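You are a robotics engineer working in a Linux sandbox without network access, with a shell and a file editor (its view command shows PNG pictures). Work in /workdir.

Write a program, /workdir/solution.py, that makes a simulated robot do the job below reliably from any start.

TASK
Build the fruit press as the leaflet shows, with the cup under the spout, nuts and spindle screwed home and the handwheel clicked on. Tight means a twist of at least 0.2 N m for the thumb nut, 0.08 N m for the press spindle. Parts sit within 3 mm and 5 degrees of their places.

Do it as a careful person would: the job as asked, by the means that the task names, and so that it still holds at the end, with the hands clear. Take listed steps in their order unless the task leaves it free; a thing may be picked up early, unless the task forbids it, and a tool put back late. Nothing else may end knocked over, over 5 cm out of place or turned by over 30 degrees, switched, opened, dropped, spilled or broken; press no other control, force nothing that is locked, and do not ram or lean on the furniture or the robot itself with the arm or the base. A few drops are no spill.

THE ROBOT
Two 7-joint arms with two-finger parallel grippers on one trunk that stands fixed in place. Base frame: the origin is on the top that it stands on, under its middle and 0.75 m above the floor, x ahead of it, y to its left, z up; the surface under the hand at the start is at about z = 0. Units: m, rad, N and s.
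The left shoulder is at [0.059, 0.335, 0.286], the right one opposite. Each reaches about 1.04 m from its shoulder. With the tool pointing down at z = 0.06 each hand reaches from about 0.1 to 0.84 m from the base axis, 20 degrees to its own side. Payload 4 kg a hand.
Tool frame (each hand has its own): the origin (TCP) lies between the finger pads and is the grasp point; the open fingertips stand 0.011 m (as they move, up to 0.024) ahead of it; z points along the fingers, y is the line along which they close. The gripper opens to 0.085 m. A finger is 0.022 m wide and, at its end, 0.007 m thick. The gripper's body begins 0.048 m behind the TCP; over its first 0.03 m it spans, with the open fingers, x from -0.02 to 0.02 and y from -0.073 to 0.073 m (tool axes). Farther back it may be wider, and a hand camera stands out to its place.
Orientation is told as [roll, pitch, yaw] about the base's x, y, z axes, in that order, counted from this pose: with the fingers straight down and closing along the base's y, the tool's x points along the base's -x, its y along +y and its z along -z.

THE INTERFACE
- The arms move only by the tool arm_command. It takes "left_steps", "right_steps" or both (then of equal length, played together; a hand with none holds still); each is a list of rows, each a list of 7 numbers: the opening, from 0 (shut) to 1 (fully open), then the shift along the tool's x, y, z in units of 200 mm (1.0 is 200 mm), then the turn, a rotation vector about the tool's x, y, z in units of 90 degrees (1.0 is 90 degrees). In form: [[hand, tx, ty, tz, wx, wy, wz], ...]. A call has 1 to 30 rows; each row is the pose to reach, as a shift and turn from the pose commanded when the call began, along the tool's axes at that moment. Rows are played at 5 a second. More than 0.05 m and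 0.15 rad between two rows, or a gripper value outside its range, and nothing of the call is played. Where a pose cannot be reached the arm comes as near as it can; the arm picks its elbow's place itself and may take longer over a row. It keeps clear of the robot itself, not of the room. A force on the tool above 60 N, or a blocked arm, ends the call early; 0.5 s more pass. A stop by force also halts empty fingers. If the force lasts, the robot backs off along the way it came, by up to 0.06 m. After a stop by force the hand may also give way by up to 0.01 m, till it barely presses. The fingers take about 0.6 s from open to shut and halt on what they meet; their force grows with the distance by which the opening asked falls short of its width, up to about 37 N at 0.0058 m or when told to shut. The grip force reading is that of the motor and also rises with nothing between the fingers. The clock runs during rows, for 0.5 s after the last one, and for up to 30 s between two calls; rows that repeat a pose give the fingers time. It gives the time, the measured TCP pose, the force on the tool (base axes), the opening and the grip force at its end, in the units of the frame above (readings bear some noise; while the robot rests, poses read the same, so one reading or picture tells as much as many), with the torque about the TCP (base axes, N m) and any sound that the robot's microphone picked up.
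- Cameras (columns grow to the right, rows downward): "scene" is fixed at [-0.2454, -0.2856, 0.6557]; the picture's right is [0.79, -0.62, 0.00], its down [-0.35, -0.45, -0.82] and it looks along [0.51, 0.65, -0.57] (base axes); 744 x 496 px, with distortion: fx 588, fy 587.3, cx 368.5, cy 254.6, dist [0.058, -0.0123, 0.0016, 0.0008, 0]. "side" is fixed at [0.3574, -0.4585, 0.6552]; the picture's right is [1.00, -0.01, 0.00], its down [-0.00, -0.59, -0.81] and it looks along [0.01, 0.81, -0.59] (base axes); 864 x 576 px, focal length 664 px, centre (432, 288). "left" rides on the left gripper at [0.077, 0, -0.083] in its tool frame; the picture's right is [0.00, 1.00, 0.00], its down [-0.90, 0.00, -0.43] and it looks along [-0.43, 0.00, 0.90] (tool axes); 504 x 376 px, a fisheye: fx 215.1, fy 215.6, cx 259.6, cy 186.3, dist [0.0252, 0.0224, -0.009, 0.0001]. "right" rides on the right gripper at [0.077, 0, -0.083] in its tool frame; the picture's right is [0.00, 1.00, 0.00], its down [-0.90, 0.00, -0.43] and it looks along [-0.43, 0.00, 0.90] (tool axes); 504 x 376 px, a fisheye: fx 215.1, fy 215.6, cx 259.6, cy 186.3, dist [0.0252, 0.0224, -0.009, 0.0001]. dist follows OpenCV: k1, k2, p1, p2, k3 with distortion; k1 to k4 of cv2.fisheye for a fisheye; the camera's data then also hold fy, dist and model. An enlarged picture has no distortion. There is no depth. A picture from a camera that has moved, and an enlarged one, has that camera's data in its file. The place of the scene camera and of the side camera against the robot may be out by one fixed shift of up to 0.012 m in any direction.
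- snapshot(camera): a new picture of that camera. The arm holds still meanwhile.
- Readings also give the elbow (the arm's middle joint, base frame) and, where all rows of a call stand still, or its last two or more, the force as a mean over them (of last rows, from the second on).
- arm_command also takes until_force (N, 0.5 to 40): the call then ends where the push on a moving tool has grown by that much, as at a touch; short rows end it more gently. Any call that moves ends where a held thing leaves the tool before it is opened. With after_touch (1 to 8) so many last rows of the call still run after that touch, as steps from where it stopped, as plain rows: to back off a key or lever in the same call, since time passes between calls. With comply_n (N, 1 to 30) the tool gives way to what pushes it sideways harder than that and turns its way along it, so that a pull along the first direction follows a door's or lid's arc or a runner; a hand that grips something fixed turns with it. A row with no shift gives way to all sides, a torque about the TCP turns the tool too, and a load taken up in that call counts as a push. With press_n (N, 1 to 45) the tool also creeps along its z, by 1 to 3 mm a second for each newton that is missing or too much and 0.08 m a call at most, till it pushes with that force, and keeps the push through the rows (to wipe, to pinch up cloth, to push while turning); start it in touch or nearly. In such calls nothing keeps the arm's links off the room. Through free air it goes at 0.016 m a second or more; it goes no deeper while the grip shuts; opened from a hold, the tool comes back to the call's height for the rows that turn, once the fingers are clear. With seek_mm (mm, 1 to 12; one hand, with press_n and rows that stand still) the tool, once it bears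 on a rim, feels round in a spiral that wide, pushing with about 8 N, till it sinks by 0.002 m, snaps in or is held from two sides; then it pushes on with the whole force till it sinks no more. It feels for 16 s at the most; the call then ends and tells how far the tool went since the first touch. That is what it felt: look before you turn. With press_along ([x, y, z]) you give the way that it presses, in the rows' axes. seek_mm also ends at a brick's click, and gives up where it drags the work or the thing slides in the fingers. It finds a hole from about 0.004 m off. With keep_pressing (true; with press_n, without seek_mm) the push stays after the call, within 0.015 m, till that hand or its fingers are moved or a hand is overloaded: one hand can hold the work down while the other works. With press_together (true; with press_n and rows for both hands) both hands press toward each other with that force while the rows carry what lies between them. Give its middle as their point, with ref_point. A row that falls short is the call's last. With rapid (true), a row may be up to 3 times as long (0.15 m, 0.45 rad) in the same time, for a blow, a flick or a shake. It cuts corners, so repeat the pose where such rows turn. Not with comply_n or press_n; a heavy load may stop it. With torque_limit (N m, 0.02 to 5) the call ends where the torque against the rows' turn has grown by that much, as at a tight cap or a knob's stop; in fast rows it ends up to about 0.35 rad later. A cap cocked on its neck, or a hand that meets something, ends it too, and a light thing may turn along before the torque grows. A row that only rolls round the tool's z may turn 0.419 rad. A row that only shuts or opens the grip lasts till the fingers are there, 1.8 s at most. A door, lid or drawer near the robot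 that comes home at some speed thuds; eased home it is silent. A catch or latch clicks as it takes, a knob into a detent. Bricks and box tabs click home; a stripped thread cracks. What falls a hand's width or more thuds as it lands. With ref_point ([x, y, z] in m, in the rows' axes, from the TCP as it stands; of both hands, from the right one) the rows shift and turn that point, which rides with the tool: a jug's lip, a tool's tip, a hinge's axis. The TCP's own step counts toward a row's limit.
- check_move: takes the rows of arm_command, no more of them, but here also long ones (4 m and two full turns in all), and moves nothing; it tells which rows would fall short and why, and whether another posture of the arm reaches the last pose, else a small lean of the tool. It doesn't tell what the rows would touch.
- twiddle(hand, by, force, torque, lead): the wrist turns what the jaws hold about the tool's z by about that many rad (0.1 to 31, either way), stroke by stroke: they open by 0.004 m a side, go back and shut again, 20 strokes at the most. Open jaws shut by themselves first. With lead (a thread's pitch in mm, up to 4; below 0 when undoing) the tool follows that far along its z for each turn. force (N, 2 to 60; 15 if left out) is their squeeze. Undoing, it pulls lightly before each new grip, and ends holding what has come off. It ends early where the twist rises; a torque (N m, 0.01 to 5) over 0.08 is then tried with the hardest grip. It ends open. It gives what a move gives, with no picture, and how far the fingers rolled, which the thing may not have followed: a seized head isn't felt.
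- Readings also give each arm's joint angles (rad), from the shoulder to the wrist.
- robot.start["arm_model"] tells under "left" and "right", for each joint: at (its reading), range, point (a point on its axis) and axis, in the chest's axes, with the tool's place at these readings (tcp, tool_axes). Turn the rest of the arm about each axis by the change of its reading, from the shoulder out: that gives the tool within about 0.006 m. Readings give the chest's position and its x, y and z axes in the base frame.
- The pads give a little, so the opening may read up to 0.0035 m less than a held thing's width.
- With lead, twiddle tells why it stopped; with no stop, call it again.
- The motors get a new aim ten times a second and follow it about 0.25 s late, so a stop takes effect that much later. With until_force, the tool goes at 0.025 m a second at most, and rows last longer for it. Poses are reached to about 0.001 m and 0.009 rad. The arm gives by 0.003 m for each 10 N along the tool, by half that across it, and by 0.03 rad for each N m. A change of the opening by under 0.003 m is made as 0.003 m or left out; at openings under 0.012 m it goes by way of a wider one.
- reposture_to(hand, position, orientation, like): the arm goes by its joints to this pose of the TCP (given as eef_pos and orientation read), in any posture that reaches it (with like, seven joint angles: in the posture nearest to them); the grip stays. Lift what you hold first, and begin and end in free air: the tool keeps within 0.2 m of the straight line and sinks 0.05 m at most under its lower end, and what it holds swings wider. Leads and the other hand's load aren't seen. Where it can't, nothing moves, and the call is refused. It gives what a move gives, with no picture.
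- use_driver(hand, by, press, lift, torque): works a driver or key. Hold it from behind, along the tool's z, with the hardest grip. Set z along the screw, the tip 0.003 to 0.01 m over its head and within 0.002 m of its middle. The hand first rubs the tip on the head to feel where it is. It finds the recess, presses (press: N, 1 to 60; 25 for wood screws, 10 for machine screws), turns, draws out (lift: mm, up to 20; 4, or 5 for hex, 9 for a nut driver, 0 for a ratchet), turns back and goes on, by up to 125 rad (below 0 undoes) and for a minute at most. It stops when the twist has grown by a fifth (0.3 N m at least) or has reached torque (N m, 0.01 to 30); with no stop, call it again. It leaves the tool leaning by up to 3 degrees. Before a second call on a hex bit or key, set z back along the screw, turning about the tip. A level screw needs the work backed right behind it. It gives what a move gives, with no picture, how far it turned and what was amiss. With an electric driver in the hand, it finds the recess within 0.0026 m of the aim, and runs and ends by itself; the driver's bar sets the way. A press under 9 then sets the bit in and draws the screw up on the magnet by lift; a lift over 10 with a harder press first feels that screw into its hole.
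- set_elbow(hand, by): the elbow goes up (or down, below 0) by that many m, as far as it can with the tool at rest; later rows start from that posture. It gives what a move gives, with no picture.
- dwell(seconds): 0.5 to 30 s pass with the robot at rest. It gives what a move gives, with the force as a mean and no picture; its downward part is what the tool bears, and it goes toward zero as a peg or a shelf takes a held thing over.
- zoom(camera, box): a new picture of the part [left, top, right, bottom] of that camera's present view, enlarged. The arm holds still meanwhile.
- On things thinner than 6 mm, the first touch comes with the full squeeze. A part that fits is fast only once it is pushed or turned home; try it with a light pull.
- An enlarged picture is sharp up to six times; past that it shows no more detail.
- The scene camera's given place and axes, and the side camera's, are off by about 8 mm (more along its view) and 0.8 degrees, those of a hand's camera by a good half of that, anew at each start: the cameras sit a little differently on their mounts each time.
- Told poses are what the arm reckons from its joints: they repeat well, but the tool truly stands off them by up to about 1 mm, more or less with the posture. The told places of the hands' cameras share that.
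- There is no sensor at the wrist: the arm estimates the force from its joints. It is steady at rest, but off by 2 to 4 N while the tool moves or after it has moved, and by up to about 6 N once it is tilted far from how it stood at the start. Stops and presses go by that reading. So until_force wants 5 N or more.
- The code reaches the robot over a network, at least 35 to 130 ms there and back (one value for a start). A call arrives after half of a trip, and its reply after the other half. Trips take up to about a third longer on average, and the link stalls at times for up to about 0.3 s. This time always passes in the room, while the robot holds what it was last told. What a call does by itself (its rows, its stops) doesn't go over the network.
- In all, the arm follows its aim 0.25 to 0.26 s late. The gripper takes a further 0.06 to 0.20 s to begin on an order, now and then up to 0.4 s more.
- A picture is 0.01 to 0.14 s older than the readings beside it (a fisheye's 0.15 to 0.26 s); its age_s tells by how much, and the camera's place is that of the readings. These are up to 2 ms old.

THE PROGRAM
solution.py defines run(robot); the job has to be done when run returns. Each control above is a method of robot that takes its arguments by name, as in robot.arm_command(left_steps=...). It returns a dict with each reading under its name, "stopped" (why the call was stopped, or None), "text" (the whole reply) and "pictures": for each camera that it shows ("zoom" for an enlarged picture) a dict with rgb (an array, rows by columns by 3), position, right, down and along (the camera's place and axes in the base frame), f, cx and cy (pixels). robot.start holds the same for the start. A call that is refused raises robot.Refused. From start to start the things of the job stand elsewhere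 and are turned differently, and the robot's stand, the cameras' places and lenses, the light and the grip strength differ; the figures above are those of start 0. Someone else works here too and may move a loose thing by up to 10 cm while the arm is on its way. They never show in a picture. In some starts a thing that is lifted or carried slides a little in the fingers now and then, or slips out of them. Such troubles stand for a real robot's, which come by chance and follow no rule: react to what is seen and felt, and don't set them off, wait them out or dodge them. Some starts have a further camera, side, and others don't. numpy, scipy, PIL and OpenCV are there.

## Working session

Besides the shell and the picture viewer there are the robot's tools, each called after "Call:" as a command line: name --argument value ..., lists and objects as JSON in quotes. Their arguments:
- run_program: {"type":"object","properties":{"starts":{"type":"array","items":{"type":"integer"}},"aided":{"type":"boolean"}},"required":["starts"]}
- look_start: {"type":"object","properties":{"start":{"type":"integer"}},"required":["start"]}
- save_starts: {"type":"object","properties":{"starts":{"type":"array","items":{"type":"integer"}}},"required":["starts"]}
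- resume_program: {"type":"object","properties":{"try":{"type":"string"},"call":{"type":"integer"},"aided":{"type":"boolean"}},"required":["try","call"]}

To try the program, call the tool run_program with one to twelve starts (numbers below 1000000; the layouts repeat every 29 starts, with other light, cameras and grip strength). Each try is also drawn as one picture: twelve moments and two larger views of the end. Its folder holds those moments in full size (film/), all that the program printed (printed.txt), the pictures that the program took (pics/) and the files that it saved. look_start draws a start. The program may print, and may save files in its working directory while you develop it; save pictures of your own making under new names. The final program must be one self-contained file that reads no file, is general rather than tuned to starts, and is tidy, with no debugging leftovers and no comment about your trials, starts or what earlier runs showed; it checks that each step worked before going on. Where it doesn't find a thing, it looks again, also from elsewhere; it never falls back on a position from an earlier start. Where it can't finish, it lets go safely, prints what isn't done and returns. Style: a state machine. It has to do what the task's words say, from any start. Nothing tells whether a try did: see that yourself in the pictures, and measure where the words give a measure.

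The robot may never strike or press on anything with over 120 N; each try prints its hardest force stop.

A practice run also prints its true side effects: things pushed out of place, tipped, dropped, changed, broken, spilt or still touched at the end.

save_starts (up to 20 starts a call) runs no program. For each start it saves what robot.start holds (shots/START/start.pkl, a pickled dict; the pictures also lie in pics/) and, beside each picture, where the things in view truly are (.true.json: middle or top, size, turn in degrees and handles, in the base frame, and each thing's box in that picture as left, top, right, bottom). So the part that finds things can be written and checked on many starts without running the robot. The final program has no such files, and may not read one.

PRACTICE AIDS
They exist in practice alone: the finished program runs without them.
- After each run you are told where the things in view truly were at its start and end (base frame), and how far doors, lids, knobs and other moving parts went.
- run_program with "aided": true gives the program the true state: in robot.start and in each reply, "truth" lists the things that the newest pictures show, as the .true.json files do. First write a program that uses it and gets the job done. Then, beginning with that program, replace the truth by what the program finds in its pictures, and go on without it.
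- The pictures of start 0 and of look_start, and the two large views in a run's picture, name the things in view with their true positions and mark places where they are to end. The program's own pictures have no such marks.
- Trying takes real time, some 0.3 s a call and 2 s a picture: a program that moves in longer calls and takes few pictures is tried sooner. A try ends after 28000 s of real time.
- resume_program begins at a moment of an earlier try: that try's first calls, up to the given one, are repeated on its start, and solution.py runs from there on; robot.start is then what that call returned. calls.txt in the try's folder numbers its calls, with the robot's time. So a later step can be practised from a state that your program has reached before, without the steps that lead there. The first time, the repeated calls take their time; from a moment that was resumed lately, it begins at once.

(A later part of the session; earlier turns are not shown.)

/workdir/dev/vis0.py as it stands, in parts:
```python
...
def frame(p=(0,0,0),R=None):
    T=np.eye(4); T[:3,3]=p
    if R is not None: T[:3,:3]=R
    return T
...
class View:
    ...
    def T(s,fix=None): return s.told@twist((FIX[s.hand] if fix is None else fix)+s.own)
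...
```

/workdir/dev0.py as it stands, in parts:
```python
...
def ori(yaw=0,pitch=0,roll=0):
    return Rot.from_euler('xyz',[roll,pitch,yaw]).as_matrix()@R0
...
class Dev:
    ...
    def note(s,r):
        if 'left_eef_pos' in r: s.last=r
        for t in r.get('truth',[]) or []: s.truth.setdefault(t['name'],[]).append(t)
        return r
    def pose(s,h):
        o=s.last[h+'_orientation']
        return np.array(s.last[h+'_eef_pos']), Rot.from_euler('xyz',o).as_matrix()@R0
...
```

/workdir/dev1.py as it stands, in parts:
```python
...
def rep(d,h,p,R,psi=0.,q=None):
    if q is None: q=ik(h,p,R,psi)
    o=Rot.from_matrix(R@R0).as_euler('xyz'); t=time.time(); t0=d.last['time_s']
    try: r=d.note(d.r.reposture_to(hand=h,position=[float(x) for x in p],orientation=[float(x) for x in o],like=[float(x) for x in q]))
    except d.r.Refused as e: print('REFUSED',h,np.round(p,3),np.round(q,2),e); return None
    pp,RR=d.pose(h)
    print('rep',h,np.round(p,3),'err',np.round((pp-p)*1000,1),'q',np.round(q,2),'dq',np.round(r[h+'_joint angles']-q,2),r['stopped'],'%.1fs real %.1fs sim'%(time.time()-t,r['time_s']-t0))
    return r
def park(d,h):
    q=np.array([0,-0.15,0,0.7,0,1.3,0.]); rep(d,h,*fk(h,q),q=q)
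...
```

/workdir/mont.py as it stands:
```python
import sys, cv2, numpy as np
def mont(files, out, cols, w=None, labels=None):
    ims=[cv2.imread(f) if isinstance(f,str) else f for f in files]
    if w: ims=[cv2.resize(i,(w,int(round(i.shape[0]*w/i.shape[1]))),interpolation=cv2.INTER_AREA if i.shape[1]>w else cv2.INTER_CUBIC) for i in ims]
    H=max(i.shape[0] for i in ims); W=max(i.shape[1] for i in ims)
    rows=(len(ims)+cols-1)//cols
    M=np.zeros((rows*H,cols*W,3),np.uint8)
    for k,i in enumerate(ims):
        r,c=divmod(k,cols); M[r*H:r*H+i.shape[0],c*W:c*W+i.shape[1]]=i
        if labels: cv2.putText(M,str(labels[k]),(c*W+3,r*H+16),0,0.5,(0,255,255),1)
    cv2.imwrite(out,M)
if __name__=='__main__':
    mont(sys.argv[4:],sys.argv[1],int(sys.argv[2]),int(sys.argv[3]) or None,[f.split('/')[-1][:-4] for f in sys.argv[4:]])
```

View /workdir/tmp/m.png

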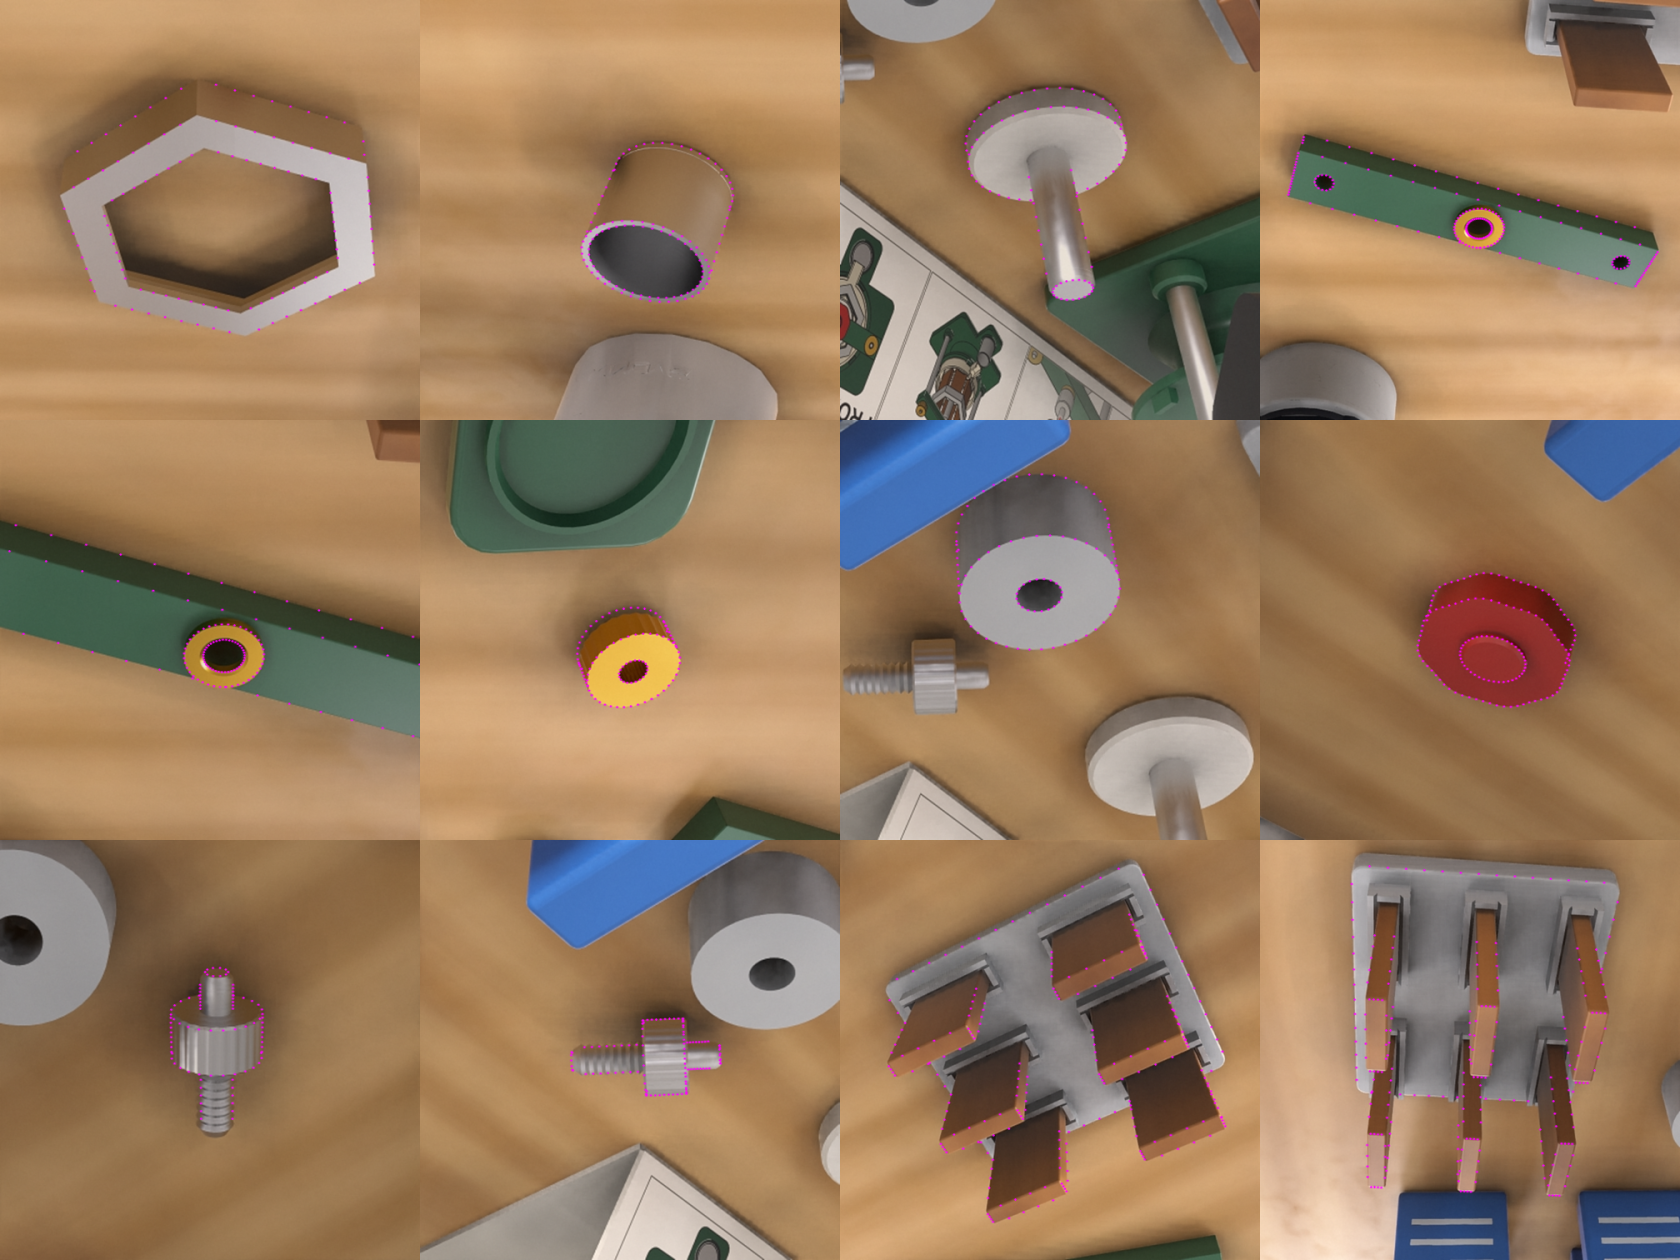

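```bash
cd /workdir
grep -B1 'blocked' runs/007_start5/printed.txt | cut -c1-170
cat > ex5.py <<'EOF'
def run(robot):
    d=Dev(robot); h='right'
    park(d,'left')
    p=np.array([0.35,-0.05,0.3]); R=ori(-1.3)
    rep(d,h,p,R)
    def step(dp,n=1,hold=1,rv=(0,0,0)):
        nonlocal p,R
        dl=R.T@np.array(dp)/1000
        rows=[[1.0,*map(float,dl*k/n/0.2),*map(float,np.array(rv)*k/n/(np.pi/2))] for k in range(1,n+1)]
        r=d.note(robot.arm_command(right_steps=rows+[rows[-1]]*hold))
        p=p+np.array(dp)/1000; R=R@Rot.from_rotvec(rv).as_matrix(); q,Rq=d.pose(h)
        print(dp,rv,n,hold,'err',np.round((q-p)*1000,1),np.round(Rot.from_matrix(Rq@R.T).as_rotvec()*1000,0),r[h+'_force'],r[h+'_wrist_torque'],round(r['time_s'],1))
    for k in range(2): step([0,0,0])
    step([0,0,-40],2,0); step([0,0,0]); step([0,0,0])
    for k in range(5): step([0.3,0,0])
    for k in range(4): step([-0.5,0,0])
    for k in range(4): step([0,0.5,0])
    for k in range(3): step([0,-1,0])
    for k in range(4): step([0,0,-5],2)
    for k in range(2): step([0,0,10],2)
    for k in range(3): step([0,0,0],1,1,(0.004,0,0))
    for k in range(3): step([0,0,0],1,1,(0,-0.004,0))
    for k in range(3): step([0,0,0],1,1,(0,0,0.004))
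    step([30,0,0],1,0); step([0,0,0]);step([-30,30,0],1,2); step([0,0,0])
EOF
cat dev0.py dev1.py ex5.py > solution.py
```

```text
rep left [0.334 0.128 0.31 ] err [-0.2 -0.1  0.1] q [ 1.55  0.16  1.06  1.76 -0.15  1.31 -2.9 ] dq [-0.   -0.05 -0.03  0.02  0.05 -0.   -0.03] None 0.9s real 3.8s sim
rep left [0.146 0.211 0.301] err [-24.6 -30.4   0.9] q [ 2.32 -0.62  0.    2.37  0.48  1.53  1.27] dq [-0.27  0.22  0.28 -0.19 -0.18 -0.12 -1.14] stopped (left hand): the
```

Call:
run_program --starts '[5]' --aided true

```text
start 5: the program ran to its end; ended at 53 s after 42 calls; force stops 0; side effects: none; picture: runs/009_start5/film.png
truly, at the start (base frame, m): press stand middle [0.407, 0.072, 0.101], turned -87.0 degrees; juice cup middle [0.194, 0.294, 0.02], turned -131.0 degrees; juice pan middle [0.447, 0.364, 0.012], turned 140.0 degrees; oak stave middle [0.262, -0.158, 0.047], turned -95.0 degrees; oak stave middle [0.256, -0.23, 0.047], turned -95.0 degrees; oak stave middle [0.302, -0.162, 0.047], turned -95.0 degrees; oak stave middle [0.296, -0.233, 0.047], turned -95.0 degrees; oak stave middle [0.342, -0.165, 0.047], turned -95.0 degrees; oak stave middle [0.336, -0.237, 0.047], turned -95.0 degrees; basket hoop middle [0.158, 0.15, 0.008], turned -81.0 degrees; press plunger middle [0.447, -0.131, 0.039], turned -91.0 degrees; press yoke middle [0.154, -0.106, 0.01], turned -109.0 degrees; thumb nut middle [0.164, 0.04, 0.008], turned -141.0 degrees; thumb nut middle [0.269, 0.036, 0.008], turned 114.0 degrees; press spindle middle [0.493, -0.244, 0.014], turned -35.0 degrees; handwheel middle [0.56, -0.362, 0.009], turned 116.0 degrees
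truly, at the end (base frame, m): press stand middle [0.407, 0.072, 0.101], turned -87.0 degrees; juice cup middle [0.194, 0.294, 0.02], turned -131.0 degrees; juice pan middle [0.447, 0.364, 0.012], turned 140.0 degrees; oak stave middle [0.262, -0.158, 0.047], turned -95.0 degrees; oak stave middle [0.256, -0.23, 0.047], turned -95.0 degrees; oak stave middle [0.302, -0.162, 0.047], turned -95.0 degrees; oak stave middle [0.296, -0.233, 0.047], turned -95.0 degrees; oak stave middle [0.342, -0.165, 0.047], turned -95.0 degrees; oak stave middle [0.336, -0.237, 0.047], turned -95.0 degrees; basket hoop middle [0.158, 0.15, 0.008], turned -81.0 degrees; press plunger middle [0.447, -0.131, 0.039], turned -91.0 degrees; press yoke middle [0.154, -0.106, 0.01], turned -109.0 degrees; thumb nut middle [0.164, 0.04, 0.008], turned -141.0 degrees; thumb nut middle [0.269, 0.036, 0.008], turned 114.0 degrees; press spindle middle [0.493, -0.244, 0.014], turned -35.0 degrees; handwheel middle [0.56, -0.362, 0.009], turned 116.0 degrees
.] [0.9, -0.4, 1.2] [0.09, 0.19, -0.24] 28.4
[0, 0.5, 0] (0, 0, 0) 1 1 err [ 0.5 -0.3 -0.3] [2. 1. 2.] [1.0, -0.6, 1.5] [0.08, 0.17, -0.23] 29.3
[0, 0.5, 0] (0, 0, 0) 1 1 err [-0.5  0.1  0. ] [2. 1. 2.] [0.6, -0.7, 0.7] [0.14, 0.16, -0.21] 30.3
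[0, -1, 0] (0, 0, 0) 1 1 err [-0.3 -0.7 -0.1] [ 2.  1. -0.] [0.1, -0.9, 0.5] [0.13, 0.12, -0.13] 31.3
[0, -1, 0] (0, 0, 0) 1 1 err [ 0.1 -1.1 -0.3] [2. 1. 2.] [0.6, -0.5, -0.3] [0.04, 0.17, -0.16] 32.3
[0, -1, 0] (0, 0, 0) 1 1 err [ 0.1  0.  -0.3] [2. 1. 2.] [0.7, -0.6, -0.2] [0.07, 0.18, -0.17] 33.3
[0, 0, -5] (0, 0, 0) 2 1 err [-0.8 -0.7  0. ] [2. 1. 2.] [0.3, -0.3, 1.5] [0.05, 0.2, -0.14] 34.5
[0, 0, -5] (0, 0, 0) 2 1 err [-0.4 -0.4  0.1] [2. 1. 2.] [-1.0, 0.0, 1.8] [-0.02, -0.08, -0.13] 35.6
[0, 0, -5] (0, 0, 0) 2 1 err [-0.3 -0.1  0. ] [2. 1. 2.] [-0.5, -0.9, 2.8] [0.02, 0.03, -0.06] 36.8
[0, 0, -5] (0, 0, 0) 2 1 err [-0.3 -0.2  0.1] [2. 1. 2.] [-0.3, -0.5, 1.7] [-0.01, 0.0, -0.09] 38.0
[0, 0, 10] (0, 0, 0) 2 1 err [-0.2  0.   0.4] [2. 1. 2.] [-0.3, -0.8, -1.2] [0.13, -0.08, -0.12] 39.2
[0, 0, 10] (0, 0, 0) 2 1 err [-0.7 -0.4  0.5] [2. 1. 2.] [0.1, 0.5, -0.8] [-0.04, 0.03, -0.08] 40.4
[0, 0, 0] (0.004, 0, 0) 1 1 err [-0.7 -0.4  0.2] [ 3. -3.  2.] [0.4, 0.4, -0.8] [-0.05, 0.05, -0.1] 41.4
[0, 0, 0] (0.004, 0, 0) 1 1 err [-0.7 -0.3  0.1] [-3. -2.  2.] [-0.1, 0.4, 0.6] [-0.09, -0.02, -0.06] 42.4
[0, 0, 0] (0.004, 0, 0) 1 1 err [-0.6 -0.4  0.2] [3. 1. 1.] [-0.1, 0.7, 0.4] [-0.1, 0.01, -0.04] 43.4
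[0, 0, 0] (0, -0.004, 0) 1 1 err [-0.7 -0.3  0. ] [ 1. -5.  2.] [-0.7, 0.8, 0.4] [-0.1, -0.13, -0.03] 44.4
[0, 0, 0] (0, -0.004, 0) 1 1 err [-0.6 -0.2  0. ] [-1.  2.  1.] [-0.4, -0.2, 0.1] [0.04, -0.08, -0.03] 45.3
[0, 0, 0] (0, -0.004, 0) 1 1 err [-0.6 -0.2  0.1] [3. 3. 1.] [-0.3, -0.4, -0.1] [0.07, -0.1, -0.01] 46.3
[0, 0, 0] (0, 0, 0.004) 1 1 err [-0.6 -0.2  0.1] [3. 3. 5.] [-0.4, -0.5, 0.1] [0.08, -0.06, -0.01] 47.3
[0, 0, 0] (0, 0, 0.004) 1 1 err [-0.7 -0.2  0. ] [2. 3. 1.] [0.1, -0.4, 1.0] [0.08, -0.04, -0.02] 48.3
[0, 0, 0] (0, 0, 0.004) 1 1 err [-0.6 -0.2  0. ] [2. 3. 5.] [0.0, -0.3, 1.0] [0.07, -0.04, 0.0] 49.3
[30, 0, 0] (0, 0, 0) 1 0 err [ 0.2 -0.4  0.4] [2. 5. 5.] [-2.0, -1.1, -0.3] [-0.07, -0.3, -0.18] 50.1
[0, 0, 0] (0, 0, 0) 1 1 err [-0.3 -0.4  0.5] [2. 3. 5.] [-1.9, -1.3, -0.3] [-0.05, -0.29, -0.18] 51.0
[-30, 30, 0] (0, 0, 0) 1 2 err [-0.3 -0.4 -0.1] [-2. -1.  3.] [0.6, -0.2, 1.4] [-0.04, 0.14, -0.19] 52.2
[0, 0, 0] (0, 0, 0) 1 1 err [-0.2 -0.4 -0.2] [-2. -1.  3.] [0.6, -0.3, 1.5] [0.02, 0.14, -0.21] 53.2
```

```bash
cd /workdir; head -22 runs/009_start5/printed.txt | cut -c1-150
```

```text
rep left [0.459 0.33  0.885] err [-0.2  0.5  0.1] q [ 0.   -0.15  0.    0.7   0.    1.3   0.  ] dq [-0.03 -0.   -0.    0.   -0.02 -0.    0.01] None 2.
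rep right [ 0.35 -0.05  0.3 ] err [ 0.1 -0.1 -0.1] q [ 0.77  0.24 -0.    1.6  -0.    1.3   1.07] dq [-0.03  0.   -0.04  0.    0.01 -0.   -0.  ] None 1
[0, 0, 0] (0, 0, 0) 1 1 err [ 0.1 -0.1 -0.1] [ 1.  0. -0.] [0.2, -0.9, 1.8] [0.1, -0.04, -0.1] 13.6
[0, 0, 0] (0, 0, 0) 1 1 err [ 0.1 -0.1  0. ] [ 1.  0. -0.] [0.1, -1.1, 1.4] [0.11, -0.07, -0.09] 14.6
[0, 0, -40] (0, 0, 0) 2 0 err [ 0.3  0.1 -0.8] [-0.  1.  2.] [-0.2, 0.4, 2.2] [-0.02, 0.07, -0.08] 15.5
[0, 0, 0] (0, 0, 0) 1 1 err [ 0.2 -0.2  0. ] [2. 1. 2.] [-0.1, 0.7, 2.2] [-0.08, 0.09, -0.1] 16.5
[0, 0, 0] (0, 0, 0) 1 1 err [ 0.2 -0.2 -0.1] [2. 1. 2.] [0.2, 0.6, 2.2] [-0.02, 0.14, -0.09] 17.5
[0.3, 0, 0] (0, 0, 0) 1 1 err [-0.1 -0.2 -0.1] [2. 1. 2.] [0.1, 0.7, 2.0] [-0.04, 0.11, -0.09] 18.5
[0.3, 0, 0] (0, 0, 0) 1 1 err [-0.4 -0.2 -0.1] [2. 1. 2.] [0.2, 0.4, 2.1] [0.0, 0.13, -0.07] 19.5
[0.3, 0, 0] (0, 0, 0) 1 1 err [-0.  -0.7  0. ] [ 2.  1. -0.] [0.0, 0.5, 1.1] [-0.05, 0.08, -0.1] 20.5
[0.3, 0, 0] (0, 0, 0) 1 1 err [ 0.5 -0.2 -0.2] [2. 1. 2.] [0.0, -0.4, 1.4] [0.09, 0.08, -0.12] 21.4
[0.3, 0, 0] (0, 0, 0) 1 1 err [ 0.2 -0.2 -0.1] [2. 1. 2.] [0.2, -0.6, 1.4] [0.11, 0.13, -0.1] 22.4
[-0.5, 0, 0] (0, 0, 0) 1 1 err [ 0.7 -0.2 -0.1] [2. 1. 2.] [0.2, -0.6, 1.2] [0.1, 0.14, -0.13] 23.4
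[-0.5, 0, 0] (0, 0, 0) 1 1 err [ 0.3 -0.7 -0.2] [2. 1. 2.] [-1.5, 0.5, 1.1] [-0.04, -0.11, -0.17] 24.4
[-0.5, 0, 0] (0, 0, 0) 1 1 err [-0.1 -0.2 -0.1] [2. 1. 2.] [-0.8, 0.0, 1.6] [0.04, -0.01, -0.23] 25.4
[-0.5, 0, 0] (0, 0, 0) 1 1 err [ 0.5 -0.2 -0.1] [2. 1. 2.] [-1.0, -0.1, 1.8] [0.07, -0.05, -0.22] 26.4
[0, 0.5, 0] (0, 0, 0) 1 1 err [-0.5  0.1  0. ] [2. 1. 2.] [0.9, -0.3, 1.2] [0.08, 0.17, -0.25] 27.4
[0, 0.5, 0] (0, 0, 0) 1 1 err [-0.5 -0.5  0. ] [2. 1. 2.] [0.9, -0.4, 1.2] [0.09, 0.19, -0.24] 28.4
[0, 0.5, 0] (0, 0, 0) 1 1 err [ 0.5 -0.3 -0.3] [2. 1. 2.] [1.0, -0.6, 1.5] [0.08, 0.17, -0.23] 29.3
[0, 0.5, 0] (0, 0, 0) 1 1 err [-0.5  0.1  0. ] [2. 1. 2.] [0.6, -0.7, 0.7] [0.14, 0.16, -0.21] 30.3
[0, -1, 0] (0, 0, 0) 1 1 err [-0.3 -0.7 -0.1] [ 2.  1. -0.] [0.1, -0.9, 0.5] [0.13, 0.12, -0.13] 31.3
[0, -1, 0] (0, 0, 0) 1 1 err [ 0.1 -1.1 -0.3] [2. 1. 2.] [0.6, -0.5, -0.3] [0.04, 0.17, -0.16] 32.3
```

```bash
cd /workdir && ls -la && cat dev0.py dev1.py
```

```text
total 80
drwxr-xr-x  9 agent agent 4096 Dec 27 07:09 .
drwxr-xr-x 22 root  root  4096 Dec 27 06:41 ..
drwxr-xr-x  2 agent agent 4096 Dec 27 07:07 dev
-rw-r--r--  1 agent agent 2279 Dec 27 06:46 dev0.py
-rw-r--r--  1 agent agent 2821 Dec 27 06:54 dev1.py
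-rw-r--r--  1 agent agent 1278 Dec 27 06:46 ex1.py
-rw-r--r--  1 agent agent  625 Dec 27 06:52 ex2.py
-rw-r--r--  1 agent agent 2019 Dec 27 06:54 ex3.py
-rw-r--r--  1 agent agent 1434 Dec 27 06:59 ex4.py
-rw-r--r--  1 agent agent 1205 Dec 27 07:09 ex5.py
-rw-r--r--  1 agent agent  794 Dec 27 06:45 mont.py
drwxr-xr-x  2 agent agent 4096 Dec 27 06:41 pics
drwxr-xr-x 10 agent agent 4096 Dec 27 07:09 runs
drwxr-xr-x 22 agent agent 4096 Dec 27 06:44 shots
-rw-r--r--  1 agent agent 6305 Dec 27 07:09 solution.py
drwxr-xr-x  2 agent agent 4096 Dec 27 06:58 src
drwxr-xr-x  3 agent agent 4096 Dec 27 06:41 start0
drwxr-xr-x  2 agent agent 4096 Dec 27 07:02 tmp
import numpy as np, pickle, time, os
from scipy.spatial.transform import Rotation as Rot
R0=np.diag([-1.,1.,-1.])
def ori(yaw=0,pitch=0,roll=0):
    return Rot.from_euler('xyz',[roll,pitch,yaw]).as_matrix()@R0
def tilt(yaw,pitch):  # yaw then tilt about own y
    return Rot.from_euler('z',yaw).as_matrix()@Rot.from_euler('y',pitch).as_matrix()@R0
class Dev:
    def __init__(s,robot):
        s.r=robot; s.last=robot.start; s.grip={h:min(1,robot.start[h+'_finger_gap']/0.085) for h in('left','right')}; s.log=[]
        s.truth={}
        s.note(robot.start)
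    def note(s,r):
        if 'left_eef_pos' in r: s.last=r
        for t in r.get('truth',[]) or []: s.truth.setdefault(t['name'],[]).append(t)
        return r
    def pose(s,h):
        o=s.last[h+'_orientation']
        return np.array(s.last[h+'_eef_pos']), Rot.from_euler('xyz',o).as_matrix()@R0
    def rows(s,h,p,R,g=None,v=0.04,w=0.14,hold=0):
        p0,Ra=s.pose(h)
        if g is not None: s.grip[h]=g
        d=Ra.T@(np.array(p)-p0); rv=Rot.from_matrix(Ra.T@R).as_rotvec()
        n=max(1,int(np.ceil(max(np.linalg.norm(d)/v,np.linalg.norm(rv)/w))))
        rows=[[s.grip[h],*(d*k/n/0.2),*(rv*k/n/(np.pi/2))] for k in range(1,n+1)]
        return [[float(x) for x in r] for r in rows+[rows[-1]]*hold]
    def go(s,h,p,R=None,g=None,v=0.04,w=0.14,hold=0,**kw):
        if R is None: R=s.pose(h)[1]
        while True:
            rows=s.rows(h,p,R,g,v,w,hold)
            t=time.time()
            r=s.note(s.r.arm_command(**{h+'_steps':rows[:30]},**kw))
            q,Rq=s.pose(h)
            print('go',h,np.round(p,4),'err',np.round((q-p)*1000,1),np.round(Rot.from_matrix(Rq@R.T).as_rotvec(),3),'F',r[h+'_force'],'gap',r[h+'_finger_gap'],r['stopped'],list(r.get('pictures',{})),'%.1fs'%(time.time()-t),'q',r[h+'_joint angles'])
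            if len(rows)<=30 or r['stopped']: return r
    def zoom(s,cam,box):
        r=s.r.zoom(camera=cam,box=[int(b) for b in box]); s.log.append((cam,r['pictures']['zoom'],{k:v for k,v in s.last.items() if k not in('pictures',)})); return r
    def snap(s,cam):
        r=s.r.snapshot(camera=cam); s.log.append((cam,r['pictures'][cam],{k:v for k,v in s.last.items() if k not in('pictures',)})); return r
    def save(s,name):
        pickle.dump(s.log,open(name,'wb'))
def Rz(a): c,s=np.cos(a),np.sin(a); return np.array([[c,-s,0],[s,c,0],[0,0,1.]])
def Ry(a): c,s=np.cos(a),np.sin(a); return np.array([[c,0,s],[0,1.,0],[-s,0,c]])
def wrap(a): return (a+np.pi)%(2*np.pi)-np.pi
SG={'left':np.array([-1,1,1,1,1,1,1.]),'right':np.array([1,1,-1,1,-1,1,-1.])}
SH={'left':np.array([0.06,0.33,0.2858]),'right':np.array([0.06,-0.33,0.2858])}
L1,L2,L3=0.4208,0.3144,0.3095
LIM=np.array([3.054,2.199,3.054,2.531,3.054,2.042,3.054])
def ik(h,p,R,psi=0.):
    W=np.array(p)-L3*R[:,2]-SH[h]; d=np.linalg.norm(W)
    c=(d*d-L1*L1-L2*L2)/(2*L1*L2)
    if abs(c)>1: return None
    t4=np.arccos(c); a=np.arctan2(L2*np.sin(t4),L1+L2*c)
    az=np.arctan2(W[1],W[0]); pol=np.arccos(W[2]/d)
    A=Rot.from_rotvec(psi*W/d).as_matrix()@Rz(az)@Ry(pol-a)
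    t1,t2,t3=np.arctan2(A[1,2],A[0,2]),np.arccos(np.clip(A[2,2],-1,1)),np.arctan2(A[2,1],-A[2,0])
    if abs(wrap(t3))>np.pi/2 : t1,t2,t3=wrap(t1+np.pi),-t2,wrap(t3+np.pi)
    B=(A@Ry(t4)).T@R@Rz(np.pi)
    t5,t6,t7=np.arctan2(B[1,2],B[0,2]),np.arccos(np.clip(B[2,2],-1,1)),np.arctan2(B[2,1],-B[2,0])
    return np.array([t1,t2,t3,t4,t5,t6,t7])*SG[h]
def fk(h,q):
    t=np.array(q)*SG[h]; A=Rz(t[0])@Ry(t[1])@Rz(t[2]); E=SH[h]+L1*A[:,2]; A=A@Ry(t[3]); W=E+L2*A[:,2]
    R=A@Rz(t[4])@Ry(t[5])@Rz(t[6]+np.pi); return W+L3*R[:,2],R
def rep(d,h,p,R,psi=0.,q=None):
    if q is None: q=ik(h,p,R,psi)
    o=Rot.from_matrix(R@R0).as_euler('xyz'); t=time.time(); t0=d.last['time_s']
    try: r=d.note(d.r.reposture_to(hand=h,position=[float(x) for x in p],orientation=[float(x) for x in o],like=[float(x) for x in q]))
    except d.r.Refused as e: print('REFUSED',h,np.round(p,3),np.round(q,2),e); return None
    pp,RR=d.pose(h)
    print('rep',h,np.round(p,3),'err',np.round((pp-p)*1000,1),'q',np.round(q,2),'dq',np.round(r[h+'_joint angles']-q,2),r['stopped'],'%.1fs real %.1fs sim'%(time.time()-t,r['time_s']-t0))
    return r
def park(d,h):
    q=np.array([0,-0.15,0,0.7,0,1.3,0.]); rep(d,h,*fk(h,q),q=q)
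def campose(pt,dist,R):
    along=R@np.array([-0.43,0,0.903]); return np.array(pt)-dist*along-R@np.array([0.077,0,-0.083])
def fish(d,h,X):
    p,R=d.pose(h); c=R.T@(np.array(X)-p)-[0.077,0,-0.083]
    x,y,z=c[...,1],-0.9027*c[...,0]-0.4302*c[...,2],-0.4302*c[...,0]+0.9027*c[...,2]
    r=np.hypot(x,y)+1e-9; t=np.arctan2(r,z); td=t*(1+0.0252*t**2+0.0224*t**4-0.009*t**6)
    return np.array([259.6+215.1*td*x/r,186.3+215.6*td*y/r])
def zoom_on(d,h,X,half,tag=None):
    p,R=d.pose(h); dist=np.linalg.norm(np.array(X)-p-R@[0.077,0,-0.083]); u=fish(d,h,X); k=max(215*np.arctan(half/dist),38)
    r=d.zoom(h,[max(u[0]-k,0),max(u[1]-k,0),min(u[0]+k,504),min(u[1]+k,376)]); d.log[-1][1]['tag']=tag; return r
def bestq(h,p,R):
    best=None
    for psi in (0,.2,-.2,.4,-.4):
        q=ik(h,p,R,psi)
        if q is not None and (LIM-abs(q)).min()>0.08: return q
```

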